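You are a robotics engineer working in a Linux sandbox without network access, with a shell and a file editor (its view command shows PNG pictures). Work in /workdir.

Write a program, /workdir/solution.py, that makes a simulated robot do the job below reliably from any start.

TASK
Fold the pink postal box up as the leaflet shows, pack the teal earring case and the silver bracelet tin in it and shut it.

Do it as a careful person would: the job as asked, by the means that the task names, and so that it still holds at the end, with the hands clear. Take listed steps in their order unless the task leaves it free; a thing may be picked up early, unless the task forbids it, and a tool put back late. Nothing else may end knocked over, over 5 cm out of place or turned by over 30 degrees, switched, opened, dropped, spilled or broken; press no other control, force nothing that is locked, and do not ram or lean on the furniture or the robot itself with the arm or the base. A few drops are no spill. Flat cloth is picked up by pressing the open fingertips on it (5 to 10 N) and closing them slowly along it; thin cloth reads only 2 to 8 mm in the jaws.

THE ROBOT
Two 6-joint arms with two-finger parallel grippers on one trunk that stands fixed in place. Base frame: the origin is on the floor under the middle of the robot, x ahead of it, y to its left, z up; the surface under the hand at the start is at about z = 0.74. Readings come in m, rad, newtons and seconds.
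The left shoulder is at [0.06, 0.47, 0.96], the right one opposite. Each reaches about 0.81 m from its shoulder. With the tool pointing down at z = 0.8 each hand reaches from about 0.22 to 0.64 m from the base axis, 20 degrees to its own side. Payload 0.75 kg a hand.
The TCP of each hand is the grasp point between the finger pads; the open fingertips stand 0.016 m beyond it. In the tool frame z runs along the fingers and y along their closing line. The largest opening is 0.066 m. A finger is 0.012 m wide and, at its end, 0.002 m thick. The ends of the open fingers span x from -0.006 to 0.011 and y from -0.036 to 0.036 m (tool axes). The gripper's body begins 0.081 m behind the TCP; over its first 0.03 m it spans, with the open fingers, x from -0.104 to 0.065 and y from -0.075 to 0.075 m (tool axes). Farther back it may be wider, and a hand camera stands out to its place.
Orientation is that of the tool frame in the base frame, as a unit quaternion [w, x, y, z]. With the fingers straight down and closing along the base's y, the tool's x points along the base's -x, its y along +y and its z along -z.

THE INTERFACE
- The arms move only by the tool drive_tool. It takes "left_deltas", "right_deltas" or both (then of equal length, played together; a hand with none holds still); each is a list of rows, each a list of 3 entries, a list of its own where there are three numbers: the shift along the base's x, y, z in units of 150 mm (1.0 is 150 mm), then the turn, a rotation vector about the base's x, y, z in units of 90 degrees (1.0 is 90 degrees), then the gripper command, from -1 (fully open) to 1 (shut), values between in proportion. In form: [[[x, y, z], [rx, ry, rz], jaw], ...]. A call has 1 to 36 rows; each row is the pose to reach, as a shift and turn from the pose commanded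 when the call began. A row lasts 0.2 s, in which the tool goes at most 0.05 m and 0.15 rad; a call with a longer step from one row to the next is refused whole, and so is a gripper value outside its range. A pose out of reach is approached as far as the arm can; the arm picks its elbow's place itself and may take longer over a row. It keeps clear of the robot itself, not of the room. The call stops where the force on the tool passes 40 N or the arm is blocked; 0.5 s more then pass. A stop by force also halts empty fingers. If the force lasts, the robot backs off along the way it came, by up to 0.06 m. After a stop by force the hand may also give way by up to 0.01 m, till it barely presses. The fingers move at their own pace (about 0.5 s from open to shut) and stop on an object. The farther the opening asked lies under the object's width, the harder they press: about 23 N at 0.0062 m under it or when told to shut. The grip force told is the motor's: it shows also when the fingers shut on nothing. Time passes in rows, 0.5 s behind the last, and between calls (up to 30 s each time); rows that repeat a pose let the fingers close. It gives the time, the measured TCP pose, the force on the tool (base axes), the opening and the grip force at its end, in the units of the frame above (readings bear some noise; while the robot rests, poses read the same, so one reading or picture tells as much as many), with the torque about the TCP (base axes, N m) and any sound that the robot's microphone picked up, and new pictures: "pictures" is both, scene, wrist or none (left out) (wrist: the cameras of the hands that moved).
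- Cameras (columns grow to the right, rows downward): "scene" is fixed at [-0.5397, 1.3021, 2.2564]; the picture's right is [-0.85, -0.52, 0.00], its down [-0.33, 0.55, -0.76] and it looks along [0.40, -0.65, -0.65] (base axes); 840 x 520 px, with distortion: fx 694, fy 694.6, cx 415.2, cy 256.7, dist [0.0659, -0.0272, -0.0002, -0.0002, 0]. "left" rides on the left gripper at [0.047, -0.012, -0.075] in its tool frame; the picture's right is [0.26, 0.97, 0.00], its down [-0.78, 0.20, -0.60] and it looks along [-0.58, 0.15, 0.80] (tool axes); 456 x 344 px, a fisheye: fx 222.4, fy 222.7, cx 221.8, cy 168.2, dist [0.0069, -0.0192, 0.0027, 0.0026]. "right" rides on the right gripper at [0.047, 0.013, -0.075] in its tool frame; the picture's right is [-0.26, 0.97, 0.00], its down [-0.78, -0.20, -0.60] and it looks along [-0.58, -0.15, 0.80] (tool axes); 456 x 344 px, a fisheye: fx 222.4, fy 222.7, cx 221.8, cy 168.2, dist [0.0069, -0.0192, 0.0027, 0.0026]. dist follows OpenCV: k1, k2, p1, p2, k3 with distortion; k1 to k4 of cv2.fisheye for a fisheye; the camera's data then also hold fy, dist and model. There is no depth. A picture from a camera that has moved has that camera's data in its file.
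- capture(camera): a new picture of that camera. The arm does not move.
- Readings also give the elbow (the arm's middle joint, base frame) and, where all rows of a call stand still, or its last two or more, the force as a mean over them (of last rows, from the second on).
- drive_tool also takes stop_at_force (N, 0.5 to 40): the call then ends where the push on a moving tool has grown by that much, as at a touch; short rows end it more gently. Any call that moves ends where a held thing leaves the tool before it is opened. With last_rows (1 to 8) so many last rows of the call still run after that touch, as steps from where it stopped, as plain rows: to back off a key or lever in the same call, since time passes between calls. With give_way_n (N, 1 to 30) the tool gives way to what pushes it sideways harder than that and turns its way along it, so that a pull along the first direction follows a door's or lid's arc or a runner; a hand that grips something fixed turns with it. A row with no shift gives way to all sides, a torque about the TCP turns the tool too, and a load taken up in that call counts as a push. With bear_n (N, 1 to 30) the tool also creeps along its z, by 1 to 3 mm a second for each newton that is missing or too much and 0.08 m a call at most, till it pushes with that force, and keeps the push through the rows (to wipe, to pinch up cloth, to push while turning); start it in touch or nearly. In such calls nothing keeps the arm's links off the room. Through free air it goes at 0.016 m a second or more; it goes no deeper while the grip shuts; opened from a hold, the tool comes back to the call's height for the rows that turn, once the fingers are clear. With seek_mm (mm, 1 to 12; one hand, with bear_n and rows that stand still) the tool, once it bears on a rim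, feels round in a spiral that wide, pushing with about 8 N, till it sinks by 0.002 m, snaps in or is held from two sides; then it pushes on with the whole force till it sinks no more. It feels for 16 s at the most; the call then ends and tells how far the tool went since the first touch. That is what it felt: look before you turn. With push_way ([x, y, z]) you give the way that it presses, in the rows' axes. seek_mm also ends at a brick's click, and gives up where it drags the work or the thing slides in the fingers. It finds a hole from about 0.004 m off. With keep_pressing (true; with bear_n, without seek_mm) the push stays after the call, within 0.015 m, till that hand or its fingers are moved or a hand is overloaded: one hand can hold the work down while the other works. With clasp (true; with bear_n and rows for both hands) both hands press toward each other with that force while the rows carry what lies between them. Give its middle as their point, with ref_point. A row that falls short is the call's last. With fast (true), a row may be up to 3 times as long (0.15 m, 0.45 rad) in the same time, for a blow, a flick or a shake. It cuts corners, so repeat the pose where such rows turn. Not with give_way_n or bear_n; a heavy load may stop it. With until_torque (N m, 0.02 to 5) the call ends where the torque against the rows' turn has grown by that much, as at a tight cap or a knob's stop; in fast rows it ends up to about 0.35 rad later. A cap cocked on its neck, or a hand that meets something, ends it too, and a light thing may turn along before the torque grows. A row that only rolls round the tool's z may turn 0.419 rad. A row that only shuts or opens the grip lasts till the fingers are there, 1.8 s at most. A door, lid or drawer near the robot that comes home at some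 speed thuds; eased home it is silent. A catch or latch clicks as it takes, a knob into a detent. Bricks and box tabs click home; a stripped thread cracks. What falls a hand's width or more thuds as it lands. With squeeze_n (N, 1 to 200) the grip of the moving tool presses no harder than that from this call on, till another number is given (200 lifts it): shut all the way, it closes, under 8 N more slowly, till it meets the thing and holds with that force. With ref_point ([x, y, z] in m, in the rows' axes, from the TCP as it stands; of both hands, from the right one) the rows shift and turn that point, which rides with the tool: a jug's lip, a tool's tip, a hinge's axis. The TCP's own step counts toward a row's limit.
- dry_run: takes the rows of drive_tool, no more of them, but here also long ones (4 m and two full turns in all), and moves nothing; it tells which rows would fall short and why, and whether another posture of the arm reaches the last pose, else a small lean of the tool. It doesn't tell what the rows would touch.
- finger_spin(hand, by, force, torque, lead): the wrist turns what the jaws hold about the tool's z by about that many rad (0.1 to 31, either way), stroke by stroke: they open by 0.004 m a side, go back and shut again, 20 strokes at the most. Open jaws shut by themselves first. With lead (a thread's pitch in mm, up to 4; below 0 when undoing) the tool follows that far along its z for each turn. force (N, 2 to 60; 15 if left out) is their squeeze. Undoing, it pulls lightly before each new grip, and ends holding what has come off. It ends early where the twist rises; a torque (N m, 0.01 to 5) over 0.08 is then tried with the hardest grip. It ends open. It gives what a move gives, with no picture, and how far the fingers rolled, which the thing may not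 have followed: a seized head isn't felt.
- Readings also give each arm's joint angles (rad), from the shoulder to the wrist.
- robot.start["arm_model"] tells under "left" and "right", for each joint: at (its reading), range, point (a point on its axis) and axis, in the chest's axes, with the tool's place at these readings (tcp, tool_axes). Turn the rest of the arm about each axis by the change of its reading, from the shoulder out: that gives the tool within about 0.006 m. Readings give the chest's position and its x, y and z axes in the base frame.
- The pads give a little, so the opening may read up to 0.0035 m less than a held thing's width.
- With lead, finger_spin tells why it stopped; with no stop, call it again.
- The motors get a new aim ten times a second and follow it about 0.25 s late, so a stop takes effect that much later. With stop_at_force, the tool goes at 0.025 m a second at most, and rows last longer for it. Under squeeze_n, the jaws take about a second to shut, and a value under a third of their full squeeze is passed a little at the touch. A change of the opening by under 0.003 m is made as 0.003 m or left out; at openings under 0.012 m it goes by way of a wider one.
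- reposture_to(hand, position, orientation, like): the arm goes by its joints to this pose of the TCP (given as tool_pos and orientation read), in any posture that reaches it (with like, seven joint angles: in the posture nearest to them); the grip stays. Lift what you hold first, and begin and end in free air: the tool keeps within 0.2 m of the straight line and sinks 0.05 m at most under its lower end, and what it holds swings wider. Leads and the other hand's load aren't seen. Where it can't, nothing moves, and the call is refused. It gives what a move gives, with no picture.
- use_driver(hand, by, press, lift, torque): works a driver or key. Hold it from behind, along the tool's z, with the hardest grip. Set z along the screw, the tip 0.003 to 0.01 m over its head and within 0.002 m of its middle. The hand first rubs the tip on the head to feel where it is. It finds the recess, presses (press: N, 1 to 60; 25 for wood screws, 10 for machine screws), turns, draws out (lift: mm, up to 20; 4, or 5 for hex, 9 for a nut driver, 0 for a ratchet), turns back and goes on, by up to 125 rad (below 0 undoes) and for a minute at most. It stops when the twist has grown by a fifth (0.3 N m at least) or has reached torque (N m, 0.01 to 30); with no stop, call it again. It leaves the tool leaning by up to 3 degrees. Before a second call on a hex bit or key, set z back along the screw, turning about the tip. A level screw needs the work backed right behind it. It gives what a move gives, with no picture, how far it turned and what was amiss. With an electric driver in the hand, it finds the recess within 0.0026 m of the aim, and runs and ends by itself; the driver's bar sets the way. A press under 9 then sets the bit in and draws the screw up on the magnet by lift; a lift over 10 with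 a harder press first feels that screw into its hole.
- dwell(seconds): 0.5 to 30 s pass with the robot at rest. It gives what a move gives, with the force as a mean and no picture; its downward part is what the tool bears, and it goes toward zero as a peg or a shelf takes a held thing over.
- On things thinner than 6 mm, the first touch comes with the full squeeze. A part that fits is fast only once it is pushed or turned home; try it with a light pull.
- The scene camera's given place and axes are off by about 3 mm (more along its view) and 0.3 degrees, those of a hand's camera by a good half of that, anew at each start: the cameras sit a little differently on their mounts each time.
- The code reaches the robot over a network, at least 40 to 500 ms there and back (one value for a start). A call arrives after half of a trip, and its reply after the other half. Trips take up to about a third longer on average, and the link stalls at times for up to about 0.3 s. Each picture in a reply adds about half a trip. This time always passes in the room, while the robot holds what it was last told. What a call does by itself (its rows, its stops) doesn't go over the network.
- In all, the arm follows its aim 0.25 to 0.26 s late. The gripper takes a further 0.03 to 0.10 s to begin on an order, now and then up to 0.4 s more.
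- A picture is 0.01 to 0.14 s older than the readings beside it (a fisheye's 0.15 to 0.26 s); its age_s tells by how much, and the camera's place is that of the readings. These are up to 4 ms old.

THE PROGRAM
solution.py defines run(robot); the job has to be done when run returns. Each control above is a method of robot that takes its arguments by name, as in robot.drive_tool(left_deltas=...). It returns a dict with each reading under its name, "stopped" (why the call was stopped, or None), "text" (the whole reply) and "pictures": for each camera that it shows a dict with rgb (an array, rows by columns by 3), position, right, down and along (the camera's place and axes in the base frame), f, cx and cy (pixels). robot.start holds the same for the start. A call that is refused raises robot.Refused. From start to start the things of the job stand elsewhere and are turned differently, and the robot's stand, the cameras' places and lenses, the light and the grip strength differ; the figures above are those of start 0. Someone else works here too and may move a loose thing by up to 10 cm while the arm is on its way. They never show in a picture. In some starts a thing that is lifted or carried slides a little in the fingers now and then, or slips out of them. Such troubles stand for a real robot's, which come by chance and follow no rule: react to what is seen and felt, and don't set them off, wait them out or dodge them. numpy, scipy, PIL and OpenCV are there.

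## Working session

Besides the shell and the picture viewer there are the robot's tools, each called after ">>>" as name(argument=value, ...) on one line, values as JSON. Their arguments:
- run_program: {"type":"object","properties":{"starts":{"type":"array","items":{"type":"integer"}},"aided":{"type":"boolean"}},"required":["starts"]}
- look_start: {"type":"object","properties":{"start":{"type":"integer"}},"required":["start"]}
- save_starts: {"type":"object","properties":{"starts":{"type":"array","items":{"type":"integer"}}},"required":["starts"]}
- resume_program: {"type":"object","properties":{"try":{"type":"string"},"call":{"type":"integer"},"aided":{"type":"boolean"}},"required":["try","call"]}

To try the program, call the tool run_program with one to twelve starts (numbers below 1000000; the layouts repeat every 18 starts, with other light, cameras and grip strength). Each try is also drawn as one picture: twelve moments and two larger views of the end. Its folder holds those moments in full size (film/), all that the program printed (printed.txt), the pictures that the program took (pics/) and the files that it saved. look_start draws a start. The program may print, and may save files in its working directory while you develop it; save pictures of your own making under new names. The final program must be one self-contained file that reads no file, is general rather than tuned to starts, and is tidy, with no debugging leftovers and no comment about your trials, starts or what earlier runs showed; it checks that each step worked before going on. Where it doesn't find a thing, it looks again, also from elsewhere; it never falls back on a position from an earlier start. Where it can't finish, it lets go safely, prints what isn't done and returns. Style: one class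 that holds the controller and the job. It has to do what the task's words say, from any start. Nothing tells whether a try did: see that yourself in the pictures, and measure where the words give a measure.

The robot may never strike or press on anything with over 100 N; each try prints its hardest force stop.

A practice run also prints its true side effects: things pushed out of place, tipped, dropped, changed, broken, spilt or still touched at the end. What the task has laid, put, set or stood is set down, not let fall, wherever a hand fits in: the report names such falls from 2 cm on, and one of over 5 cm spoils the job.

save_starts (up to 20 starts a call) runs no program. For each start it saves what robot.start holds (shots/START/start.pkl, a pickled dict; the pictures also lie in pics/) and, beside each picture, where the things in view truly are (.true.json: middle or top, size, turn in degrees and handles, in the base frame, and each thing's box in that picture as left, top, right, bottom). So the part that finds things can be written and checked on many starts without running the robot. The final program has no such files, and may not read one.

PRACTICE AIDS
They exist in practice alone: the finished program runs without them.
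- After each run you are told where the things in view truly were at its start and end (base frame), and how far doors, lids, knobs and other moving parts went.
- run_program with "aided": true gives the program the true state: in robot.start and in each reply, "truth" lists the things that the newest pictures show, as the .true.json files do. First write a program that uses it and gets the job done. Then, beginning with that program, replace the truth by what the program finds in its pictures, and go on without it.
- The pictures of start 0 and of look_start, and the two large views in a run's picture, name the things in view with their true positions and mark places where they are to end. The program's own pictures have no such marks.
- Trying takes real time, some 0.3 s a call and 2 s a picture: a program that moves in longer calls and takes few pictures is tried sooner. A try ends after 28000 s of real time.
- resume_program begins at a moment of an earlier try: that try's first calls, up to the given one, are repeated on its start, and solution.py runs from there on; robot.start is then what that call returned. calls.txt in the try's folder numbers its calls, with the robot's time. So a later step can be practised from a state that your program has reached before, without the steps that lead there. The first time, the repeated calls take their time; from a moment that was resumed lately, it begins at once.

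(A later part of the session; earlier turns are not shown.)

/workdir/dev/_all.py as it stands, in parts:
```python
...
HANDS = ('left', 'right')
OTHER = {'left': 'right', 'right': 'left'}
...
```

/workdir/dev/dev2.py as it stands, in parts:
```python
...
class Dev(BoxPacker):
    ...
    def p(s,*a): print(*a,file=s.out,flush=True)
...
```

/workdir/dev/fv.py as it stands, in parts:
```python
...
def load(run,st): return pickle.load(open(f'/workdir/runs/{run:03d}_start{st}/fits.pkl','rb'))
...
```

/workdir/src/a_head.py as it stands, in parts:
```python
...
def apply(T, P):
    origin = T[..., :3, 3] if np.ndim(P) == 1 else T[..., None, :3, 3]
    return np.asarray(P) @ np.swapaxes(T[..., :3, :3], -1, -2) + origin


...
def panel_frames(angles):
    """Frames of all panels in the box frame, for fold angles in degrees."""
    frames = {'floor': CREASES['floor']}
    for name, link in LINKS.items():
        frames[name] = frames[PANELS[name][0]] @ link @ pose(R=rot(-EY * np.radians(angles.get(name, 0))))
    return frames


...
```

```bash
cd /workdir; cat > /tmp/tab.py <<'E'
import sys,re,glob; sys.path.insert(0,'/workdir/dev')
from dev2 import *
def show(run,start,a,b):
    log,_=pickle.load(open(f'/workdir/runs/{run:03d}_start{start}/log.pkl','rb')); out=[]
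    for name,_,r,e in log[1:]:
        if a<=e['n']<=b and name!='capture':
            t=e['tang']; F=panel_frames(t); p=apply(F['inner'],np.array([.0562,0,0]))*1e3
            h=min(HANDS,key=lambda h:r[h+'_grip_width'])
            out.append(f"{e['n']}: y{p[1]+61.5:.1f} z{p[2]:.1f} top{t['top']:.1f} F{r[h+'_contact_force'][2]:.0f} w{r[OTHER[h]+'_grip_width']*1e3:.0f}")
    print(run,start); print('\n'.join('   '+' | '.join(out[i:i+4]) for i in range(0,len(out),4)))
show(108,85,272,284); show(108,85,338,346); show(109,56,286,295); show(109,56,338,346); show(107,85,435,446); show(106,71,287,295); show(107,85,289,297);show(106,84,262,267)
E
python3 /tmp/tab.py
```

```text
108 85
   272: y6.5 z6.5 top60.2 F14 w8 | 273: y12.7 z6.6 top62.6 F11 w14 | 274: y6.5 z6.0 top65.2 F13 w9 | 275: y6.5 z6.0 top65.3 F16 w9
   276: y13.6 z6.3 top66.2 F16 w15 | 277: y6.5 z5.8 top67.4 F15 w9 | 278: y6.5 z5.7 top68.0 F23 w9 | 279: y10.1 z5.7 top69.3 F21 w15
   280: y6.4 z5.6 top69.6 F23 w8 | 281: y6.4 z5.5 top69.7 F28 w8 | 282: y7.7 z5.6 top69.5 F28 w16 | 283: y6.4 z5.5 top69.9 F28 w9
   284: y6.5 z5.6 top69.6 F-0 w9
108 85
   338: y6.6 z6.5 top61.0 F10 w9 | 339: y13.1 z5.9 top69.2 F11 w15 | 340: y6.4 z5.6 top69.5 F11 w8 | 341: y6.5 z5.6 top69.2 F15 w8
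   342: y7.6 z4.1 top81.3 F16 w15 | 343: y6.5 z4.1 top82.1 F16 w8 | 344: y6.6 z4.1 top82.1 F17 w14 | 345: y6.6 z3.8 top84.2 F18 w14
   346: y6.6 z3.8 top84.3 F19 w14
109 56
   286: y6.5 z6.5 top61.0 F16 w8 | 287: y14.8 z6.6 top65.5 F14 w16 | 288: y6.5 z5.8 top66.8 F17 w9 | 289: y6.5 z5.8 top67.7 F21 w9
   290: y14.1 z6.1 top69.1 F20 w15 | 291: y7.8 z5.6 top68.7 F20 w10 | 292: y7.7 z5.6 top68.7 F26 w10 | 293: y7.7 z5.6 top69.0 F26 w15
   294: y7.7 z5.6 top68.8 F26 w10 | 295: y6.5 z5.5 top69.8 F-1 w9
109 56
   338: y6.4 z6.3 top62.0 F15 w8 | 339: y10.2 z5.7 top68.8 F14 w16 | 340: y6.4 z5.5 top69.9 F14 w9 | 341: y6.4 z4.7 top76.4 F18 w9
   342: y7.6 z4.3 top79.9 F19 w15 | 343: y6.5 z4.2 top80.9 F19 w9 | 344: y7.6 z4.2 top81.0 F19 w15 | 345: y7.7 z3.9 top83.3 F23 w15
   346: y6.6 z3.5 top86.3 F21 w15
107 85
   435: y6.5 z6.4 top61.1 F15 w9 | 436: y9.9 z5.7 top68.8 F14 w15 | 437: y6.5 z5.5 top69.7 F14 w8 | 438: y6.5 z5.5 top69.8 F17 w8
   439: y7.9 z5.6 top68.8 F17 w15 | 440: y6.5 z5.5 top69.5 F18 w9 | 441: y6.5 z5.3 top71.5 F25 w9 | 442: y6.9 z4.0 top82.9 F24 w15
   443: y6.5 z3.8 top84.5 F26 w9 | 444: y6.5 z3.5 top86.9 F24 w15 | 445: y6.4 z3.4 top87.7 F20 w15 | 446: y6.5 z3.4 top87.7 F22 w15
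106 71
   287: y6.4 z6.5 top60.2 F14 w8 | 288: y13.2 z6.6 top64.9 F14 w15 | 289: y6.4 z5.8 top67.4 F13 w8 | 290: y6.4 z5.8 top67.5 F18 w8
   291: y10.4 z5.7 top69.4 F18 w15 | 292: y6.4 z5.4 top71.3 F18 w9 | 293: y6.4 z5.3 top72.0 F24 w9 | 294: y7.6 z4.3 top80.3 F23 w15
   295: y6.4 z4.2 top81.0 F24 w9
107 85
   289: y12.9 z6.8 top61.2 F11 w14 | 290: y6.4 z6.2 top63.6 F10 w8 | 291: y6.4 z6.2 top63.8 F15 w8 | 292: y13.3 z6.3 top65.5 F15 w15
   293: y6.4 z5.9 top66.5 F16 w8 | 294: y6.5 z5.9 top66.7 F20 w8 | 295: y7.9 z5.6 top69.4 F21 w15 | 296: y6.5 z5.6 top69.5 F22 w9
   297: y6.4 z5.5 top69.9 F26 w8
106 84
   262: y6.4 z5.3 top71.6 F7 w8 | 263: y6.4 z5.3 top71.6 F8 w8 | 264: y6.4 z5.3 top72.1 F12 w8 | 265: y7.6 z3.7 top84.8 F11 w16
   266: y6.4 z3.6 top86.0 F11 w9 | 267: y6.4 z3.6 top86.2 F-1 w9
```

```bash
cd /workdir && ls && wc -l src/*.py && cat solution.py && ls bak
```

```text
bak
d.sh
dev
e.sh
pics
runs
s.sh
shots
snaps
solution.py
src
start0
   229 src/a_head.py
   201 src/a_view.py
    43 src/a_wmatch.py
   229 src/b_arm.py
   220 src/c_plan.py
   328 src/d_fold.py
   270 src/e_look.py
   160 src/e_pack.py
   118 src/e_shut.py
   120 src/f_job.py
     4 src/z_run.py
  1922 total
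import sys; sys.path.insert(0,'/workdir/dev')
from dev2 import *
def job(s):
    s.auto((106,85,236),(106,71,243),(102,56,239),(102,65,229),(101,40,241),(106,82,240)); s.quiet=True; s.go(7,7,3)
def run(robot): main(robot,job)
1
10
11
12
13
2
3
4
5
6
7
8
9
old_shut.py
```

```bash
cd /workdir && cat src/d_fold.py
```

```text
    # ---------------------------------------------------------------- folding

    def run_stroke(self, h, ways, speed=.06, rest=2):
        """Follow ways of (pose, opening, push) that are given in the box frame."""
        return self.follow(h, [(self.box @ T, width, self.box[:3, :3] @ push) for T, width, push in ways], speed, rest)

    def stroke_task(self, stroke, ways, states, touching):
        rim = np.unique(np.concatenate([outline_points({**self.angles, **state}) for state in states]).round(3), axis=0)
        poses, widths, _ = zip(*ways)
        task = self.task(np.stack(poses, 1), stroke.costs, np.array(widths), states, touching)
        return task._replace(sweep=rim[rim[:, 2] > .012])

    def begin(self, stroke, marks, states, touching, spots, force=22, askew=0., later=()):
        """Plan a stroke, hold the box down with one hand, and bring the other over the first mark.
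        The plan leaves room for the holding hand's later tasks."""
        def above():
            T, *rest = marks[0]()
            return raised(T, .07), *rest

        task = self.stroke_task(stroke, [mark() for mark in [above, *marks]], states[:1] + states, touching)
        holds = self.holds(spots, states)
        along = apply(inv(stroke.frame) @ holds.paths[:, 0], EZ * TIP)[:, 1] / MM
        coupling = askew * (np.float32(along - stroke.grid[task.picks, :1]) / 35) ** 2
        plan = self.arrange(task, holds._replace(coupling=coupling), *later)
        h, stroke.pick = plan.hand, task.picks[plan.path]
        self.note('stroke', stroke.grid[stroke.pick], holds.paths[plan.others[0], 0])
        self.hold(OTHER[h], holds.paths[plan.others[0], 0], force)
        T, width, _ = above()
        self.travel(h, self.box @ T, width, pictures='wrist')
        self.look(h)
        return h

    def peak(self, name, angle, goal, first):
        """How far to bend a crease over: a second time by as much more as it sprang back too far."""
        return self.peaks[name] + np.clip((goal - angle) / .65, 0, 18) if name in self.peaks else first

    def bent(self, *names):
        return sum(self.angles[name] for name in names)

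    def handles(self):
        """The walls that the box can be taken by."""
        return ['front'] if self.locked else [name for name in ('side+', 'side-') if self.angles[name] > 70]

    def carrying(self, way):
        """The task of sliding the box along a way: by a wall that stands or, while it is flat, under a fingertip."""
        strokes = {wall: Stroke(CREASES[wall], (-30, 0, 30), (0, 10, -10)) for wall in self.handles()}
        out = {wall: -3.4 if wall == 'front' else 35 / np.tan(np.radians(self.angles[wall])) for wall in strokes}
        ways = [stroke.at(out[wall], 42, finger=0, depth=16)[0] for wall, stroke in strokes.items()]
        grips = self.task(np.concatenate(ways)[:, None], np.concatenate([stroke.costs for stroke in strokes.values()]),
                          np.array([.04]), [{}], .06) if ways else self.holds([(0, 30, 0)])
        return grips._replace(paths=inv(way[0]) @ way @ grips.paths, widths=np.resize(grips.widths, len(way)))

    def slide(self, way):
        task = self.carrying(way)
        plan = self.choose(self.box, task)
        h, path = plan.hand, task.paths[plan.path]
        self.note('slide', plan, gap(way[-1], way[0])[[0, 1, 5]])
        self.park(OTHER[h])
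        if self.handles():
            self.travel(h, self.box @ raised(path[0], .06), .04, pictures='wrist')
            self.look(h)
            self.move(h, self.box @ path[0])
            self.settle(h, 2 * MM)
            self.move(h, self.box @ path[0], .1, 0., rest=4)
            path = raised(self.box @ path, .002)
            self.follow(h, [(T, 0., np.zeros(3)) for T in path], .07)
            self.box = way[-1]
            self.follow(h, [(T, .04, np.zeros(3)) for T in (path[-1], path[-1], raised(path[-1], .07))], .1)
        else:
            self.hold(h, path[0], 10)
            self.follow(h, [(T, 0., -10 * EZ) for T in self.box @ path], .05)
            self.box = way[-1]
        self.inspect(.012)
        if self.handles() and np.linalg.norm(gap(self.box, way[-1]) * np.repeat([1, .15], 3)) > .025:
            self.barred.append(way[-1])

    def tip(self, h, stroke):
        """Where the working fingertip is, in mm out from the stroke's crease and up."""
        T = inv(self.box @ stroke.frame) @ self.tool(h)
        return (T[:3, 3] - by_tip(np.zeros(3), T[:3, :3], stroke.y)[:3, 3])[::2] / MM

    def lift_edge(self, h, stroke, edge, peak, room, force):
        """Set a fingertip down beside the edge of flat card, push on that edge and take it up by friction."""
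        stroke.offset = np.zeros(2)
        self.run_stroke(h, [stroke.at(edge + room, 8)])
        self.settle(h)
        self.run_stroke(h, [stroke.at(edge + room, -1.5), stroke.at(edge + room, -1.5, push=(0, -4))], .02, 3)
        stroke.offset[1] = np.clip(self.tip(h, stroke)[1] + 1.5, -2.5, 2.5)
        self.run_stroke(h, [stroke.at(edge, -1.5, push=(-force, -2))], .01, 3)
        stroke.offset[0] = np.clip(self.tip(h, stroke)[0] + 1 - edge, -4, 4)
        self.note('edge', stroke.offset.round(1), force)
        rise = [stroke.arc(a, edge, force + a / 30, min(a / 6, 2.2), 1.5) for a in np.linspace(0, peak, 16)]
        self.run_stroke(h, rise, .04, 0)
        self.show('lift', h, stroke.y)
        self.run_stroke(h, [stroke.arc(peak, edge + 20), stroke.arc(20, edge + 24)])

    def prise(self, h, stroke, names, length, peak):
        """Lift flat card till it stays up far enough for a finger to get under it."""
        for room, force, more in ((5, 9, 0), (8, 12, 3), (5, 7, 6), (7, 10, 10)):
            if self.bent(*names) < 12:
                self.loose.update({name: (0, 60 / len(names)) for name in names})
                self.angles.update({name: peak / 3 / len(names) for name in names})
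                self.lift_edge(h, stroke, length, peak + more, room, force)
                self.look(h)
        if self.bent(*names) < 12:
            raise Stuck('the card does not come up')

    def fold_flap(self, name, stations, spots, goal, first, lane=np.inf):
        """Fold a flap over so far that it springs back to the goal."""
        length, start = OUTLINES[name][:, 0].max() / MM, self.angles[name]
        stroke, peak = Stroke(CREASES[name], stations, (10, 17, 3), lane=lane), self.peak(name, start, goal, first)
        angles = np.maximum([0, 45, 90, (90 + peak) / 2, peak], start - 42)
        marks = [partial(stroke.arc, a, length - 12 if a > angles[0] else length + 18) for a in angles]
        h = self.begin(stroke, marks, [{name: max(a, start)} for a in angles], .08, spots, 26, len(stations) > 1)
        self.prise(h, stroke, [name], length, 75)
        low = max(self.angles[name] - 42, 3)
        self.loose[name] = (0, 110)
        self.loose.update({ear: (-45, 0) for ear in LINKS if PANELS[ear][0] == name and 'ear' in ear})
        under = [stroke.arc(low + a, length - depth) for a, depth in ((0, 3), (10, 7), (22, 11), (36, 15))]
        self.run_stroke(h, [stroke.arc(low, length + 12)])
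        self.run_stroke(h, under, .04, 0)
        over, lead = [stroke.arc(a, length - 12) for a in np.linspace(low + 47, peak, 8)], 0
        self.run_stroke(h, over, .08, 6)
        for _ in range(6):
            out, up = self.tip(h, stroke) - stroke.offset
            reached = np.degrees(np.arctan2(up, out)) % 360 + 1.5
            self.note('reached', round(reached), round(lead), fmt(self.now[h + '_contact_force']))
            self.show('over', h, stroke.y)
            if reached > peak - 1.5 or lead == 30 or np.linalg.norm(self.now[h + '_contact_force']) > 22:
                break
            lead = min(lead + .9 * (peak - reached), lead + 8, 30)
            self.run_stroke(h, [stroke.arc(peak + lead, length - 12)], .08, 6)
        if reached < peak - 3:
            self.call('dwell', seconds=20)      # a crease also sets with time
        self.peaks[name], self.angles[name] = reached, goal
        away = [stroke.arc(50, length + 20), stroke.arc(70, length + 60)]
        self.run_stroke(h, [stroke.arc(peak + lead, length - 12)] * 8 + over[::-1] + away, .12, 0)

    def fold_ear(self, name, goal, first):
        """Grip an ear from above and turn it about its crease till it lies on its side wall."""
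        wall = PANELS[name][0]
        stroke = Stroke(panel_frames({**self.angles, name: 0})[name], (0,), (0,), (-24, -16, -8, 0, 8, 16))
        up = np.sign(stroke.frame[2, 1])

        def grip(angle, width=0., height=0., side=self.angles[wall]):
            _, _, lean, flip = stroke.grid[stroke.pick].T
            R = turn(EZ, up * lean) @ turn(EX, 90 * up) @ turn(EZ, 90 + 90 * flip)
            T = pose(np.array([40, up * (8 + height), 0]) * MM - R @ TIP_MIDDLE, R)
            return panel_frames({wall: side, name: angle})[name] @ T, width * MM, np.zeros(3)

        start = self.angles[name]
        peak = self.peak(name, start, goal, first)
        angles = np.linspace(start, peak, 6)
        marks = [partial(grip, a, 36 * (a == start)) for a in angles] + [partial(grip, goal, 20, 60)]
        spots = [(x, y, 0) for x in (-50, -25, 0, 25, 50) for y in (-30, 0, 30)]
        h = self.begin(stroke, marks, [{name: a} for a in [*angles, goal]], .06, spots, 16)
        self.loose[name] = (start, 110)
        self.run_stroke(h, [grip(start, 36, 30), grip(start, 36)], .1)
        self.settle(h, 2 * MM)
        self.run_stroke(h, [grip(start)], .1, 4)
        self.show('grip', h)
        over = [grip(a, side=min(self.angles[wall], 88)) for a in np.linspace(start, peak, 12)]
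        self.run_stroke(h, over[:7], .1, 0)
        for _ in range(2):
            self.run_stroke(h, over[7:], .1, 10)
            self.show('over', h)
            self.run_stroke(h, over[:6:-1], .1, 0)
        self.peaks[name], self.angles[name] = peak, goal
        self.run_stroke(h, [grip(goal + 4, side=93)], .1)
        self.run_stroke(h, [grip(goal + 4, 20, up, 91) for up in (0, 60)], .1, 0)

    def lift_inner(self):
        """Lift the inner wall's edge off the table; it bends at the two creases of the wall's top."""
        stroke = Stroke(CREASES['top'] @ pose(3.5 * MM * EX), (-8, 0, 8), (10, 17, 3))
        marks = [partial(stroke.arc, 0, 78), partial(stroke.arc, 66, 66)]
        h = self.begin(stroke, marks, [{}, {'top': 66}], .08, FLOOR_BACK, 26, 1)
        self.prise(h, stroke, ['top', 'inner'], 59.6, 66)

    def presses(self):
        """Ways to press on the front wall's ridge, the better the broader the fingers are where they neither slip off
        it nor rest on the wall beside it. The soft arm is commanded well below the ridge."""
        task = self.holds([(x, RIDGE[1] / MM, 0) for x in (-65, -45, 45, 65)], [ROLLED], RIDGE[2])
        P = apply(task.paths[:, 0], np.r_[FINGER, FINGER * (1, -1, 1)])
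        outer, inner = (P[np.arange(len(P)), (P @ (0, slope, 1)).argmin(1)] for slope in (.45, -.15))
        span = np.minimum((inner - outer)[:, 1:2], .012)
        middle = inner + unit((outer - inner) * (0, 1, 1) - 1e-6 * EY) * (span - .0035) / 2
        paths = pose((RIDGE - middle) * (0, 1, 1))[:, None] @ task.paths
        return task._replace(paths=np.concatenate([raised(paths, -.05), paths], 1), widths=np.zeros(2),
                             costs=task.costs + (np.maximum(0, .008 - span[:, 0]) / .005) ** 2)

    @staticmethod
    def front_stroke():
        return Stroke(CREASES['front'], (-30, -15, 0, 15, 30), (0,), (-30, -20, -10, 0, 10, 20, 30), 76)

    def roll_front(self):
        """Push the front wall upright, roll the inner wall over the ears and pinch it to the slots."""
        stroke = self.front_stroke()

        def behind(angle, radius, ramp, width):
            """Way with the inner fingertip on a circle round the front wall's crease."""
            a = np.radians(angle)
            return stroke.at(radius * np.cos(a), radius * np.sin(a), ramp, width, finger=-1)

        if self.bent('front', 'top', 'inner') < 85:
            bent = self.bent('top', 'inner')
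            low, reach = max(self.angles['front'] + bent / 2 - 9, 2), 120 * np.cos(np.radians(bent + 15) / 2) - 13
            under = ((0, 30, 37), (1, 11, 37), (8, 4, 39))
            rise = np.linspace((low + 20, reach - 2), (100, reach - 13), 7)
            lead = [partial(behind, low + a, reach + r, ramp, 0) for a, r, ramp in under]
            lead += [partial(behind, a, r, 44, np.clip(a - 30, 0, 48)) for a, r in rise]
            lead += [partial(stroke.at, -24, 86, 42, 48, finger=-1)]
            states, marks = [{}, {'front': 50}, {'front': 90}], lead[:1] + lead[5::4]
        else:
            lead = [partial(stroke.at, *p) for p in (
                (115, 30, 45, 56), (52, 29, 45, 58), (42, 31, 45, 52), (33, 36, 45, 46), (18, 45, 42, 48))]
            states, marks = [{}, {'front': 55}, {'front': 60}], lead[:1] + lead[1::2]
        roll = [partial(stroke.at, 2, *p) for p in ((47, 35, 50), (48, 35, 39), (52, 38, 26), (43, 36, 25, (0, -6)),
                                                    (35, 35, 25, (0, -8)), (24, 18, 28), (8, 0, 28))]
        states += [{'front': 90, 'top': top, 'inner': inner} for top, inner in ((25, 45), (45, 45), (90, 45), (90, 70))]
        presses = self.presses()
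        h = self.begin(stroke, marks + roll[::2], states, .085, FLOOR_BACK, later=[presses])
        self.loose.update(front=(0, 90), inner=(10, 90), top=(10, 90))
        self.run_stroke(h, [lead[0]()])
        self.settle(h, 2 * MM)
        for way in lead[1:] + roll:
            self.run_stroke(h, [way()], .05, 1)
            self.show('roll', h, stroke.y)
        self.lock_tabs(h, stroke, presses)

    def pinch_front(self):
        """Take up an inner wall that stays rolled in but is not locked."""
        stroke, presses = self.front_stroke(), self.presses()
        marks = [partial(stroke.at, 14, up, 0, 40) for up in (45, 10)]
        h = self.begin(stroke, marks + [partial(stroke.at, 70, 60, 40)], [{}, {}], .085, FLOOR_BACK, later=[presses])
        self.run_stroke(h, [mark() for mark in marks])
        self.lock_tabs(h, stroke, presses)

    def lock_tabs(self, h, stroke, presses):
        """Hand h pinches the inner wall to the front wall, and the other presses it home. A wall that is not locked
        springs up between the fingers, so the box is held down again before they leave it."""
        g = OTHER[h]
        hold = inv(self.box) @ self.true_pose(g, self.aim[g])
        self.loose = {}
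        self.angles.update(ROLLED)
        for width in (7, 0, 0):
            if self.now[h + '_grip_width'] > .0105:
                self.run_stroke(h, [stroke.at(2, 8, 0, 24), stroke.at(-3.4, 15, 0, width, (0, 3))], .03, 4)
                self.show('pinch', h)
        self.run_stroke(h, [stroke.at(-3.4, 14, 0, self.width[h] / MM)], .03, 3)
        if self.now[h + '_grip_width'] < .012:
            self.push[h] = -EZ / 2
            try:
                self.press_wall(h, stroke, presses)
            except Stuck as trouble:
                print(f'pressing the inner wall home: {trouble}')
                self.stand()
                self.push[h] = -EZ / 2
                self.back_off(g)
        if self.clicks > 1:
            self.locked = ROLLED
        else:
            self.loose.update(front=(40, 90), inner=(10, 90), top=(10, 90))
            if not self.held[g]:
                self.hold(g, hold, 22)
        away = ((4, 16, 0, 28), (4, 32, 2, 52), (6, 46, 19, 60), (30, 50, 40, 66), (70, 60, 40, 66), (75, 110, 30, 66))
        self.run_stroke(h, [stroke.at(*p) for p in away], .07, 0)

    def press_wall(self, h, stroke, presses):
        """Press on the top of the wall that hand h pinches till both tabs click; h sweeps them across their slots.
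        Each new try is nearer to the ridge's brink, unless the finger has slipped over it."""
        g, pinch = OTHER[h], self.width[h] / MM
        here = Task((inv(self.box) @ self.tool(h))[None, None], np.zeros(1), np.full(1, .01), None, [h])
        plan = self.choose(self.box, here, presses)
        U = presses.paths[plan.others[0], -1]
        self.note('stroke', [plan.cost], U)
        self.travel(g, raised(self.box @ U, .06), 0., pictures='wrist')
        self.look(g)
        shift = -self.tool(h)[:3, 3] @ self.box[:3, 1]
        for _ in range(6):
            T = self.box @ pose((shift + self.tool(h)[:3, 3] @ self.box[:3, 1]) * EY) @ U
            self.move(g, raised(T, .008))
            self.settle(g)
            for forces in ((6, 11, 16), (22,), (28,), (33,), (38,)):
                bears = self.bear_down(g, T, forces)
                for width in (15, pinch) if bears and self.clicks < 2 else ():
                    self.run_stroke(h, [stroke.at(-3.4, 14, 0, width)], .1, 4)
                    self.show('sweep', h)
            if bears and self.clicks > 1:
                self.run_stroke(h, [stroke.at(-3.4, 14, 0, 15)], .1, 4)
                self.move(g, T, .02, push=-24 * EZ)
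                self.call('dwell', seconds=20)      # the creases set with the tabs fully home
            self.note('press', bears, self.clicks)
            self.follow(g, [(raised(T, up), 0., np.zeros(3)) for up in (.002, .012)], .05)
            if self.clicks > 1:
                break
            shift += 2.5 * MM if bears else -2 * MM
        self.move(g, raised(T, .08))

    def bear_down(self, h, T, forces):
        """Press harder and harder till the tabs are home; False if the finger slips off."""
        floor = T[2, 3] - .007
        for force in forces:
            if self.clicks < 2 and np.linalg.norm(self.now[h + '_contact_force']) < 30 and self.tool(h)[2, 3] > floor:
                self.move(h, T, .02, push=-force * EZ)
                self.show('pinch', h)
        return self.tool(h)[2, 3] > floor

    def raise_back(self):
        """Grip the lid's flap and pull the back wall upright by it."""
        stroke = Stroke(CREASES['back'], (-20, 0, 20), (0,), (-25, -12, 0, 12, 25))
        flap = self.angles['flap']

        def grip(back, width=0., up=0.):
            a, bent = np.radians(back), flap + 15 - back / 2
            return stroke.at(171.3 * np.cos(a), 171.3 * np.sin(a), 90 - back - bent, width, finger=0, depth=-16 - up)

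        marks = (0, 30, 55, 78)
        h = self.begin(stroke, [lambda a=a: grip(a, 50 * (a == 0)) for a in marks], [{'back': a} for a in marks], .08,
                       [(x, y, 0) for x in (-30, 0, 30) for y in (-10, 10)], 16)
        self.loose.update(back=(0, 50), lid=(0, 20), flap=(30, 70))
        self.run_stroke(h, [grip(0, 50, 45), grip(0, 50)], .1)
        self.settle(h, 2 * MM)
        self.run_stroke(h, [grip(0)], .1, 4)
        self.run_stroke(h, [grip(a) for a in np.linspace(0, 80, 12)], .08, 8)
        self.show('up', h)
        self.run_stroke(h, [grip(a) for a in np.linspace(70, 38, 4)], .08, 0)
        self.run_stroke(h, [grip(38, 30), grip(38, 30, 60)], .1, 0)
        self.angles['back'] = 28.
```

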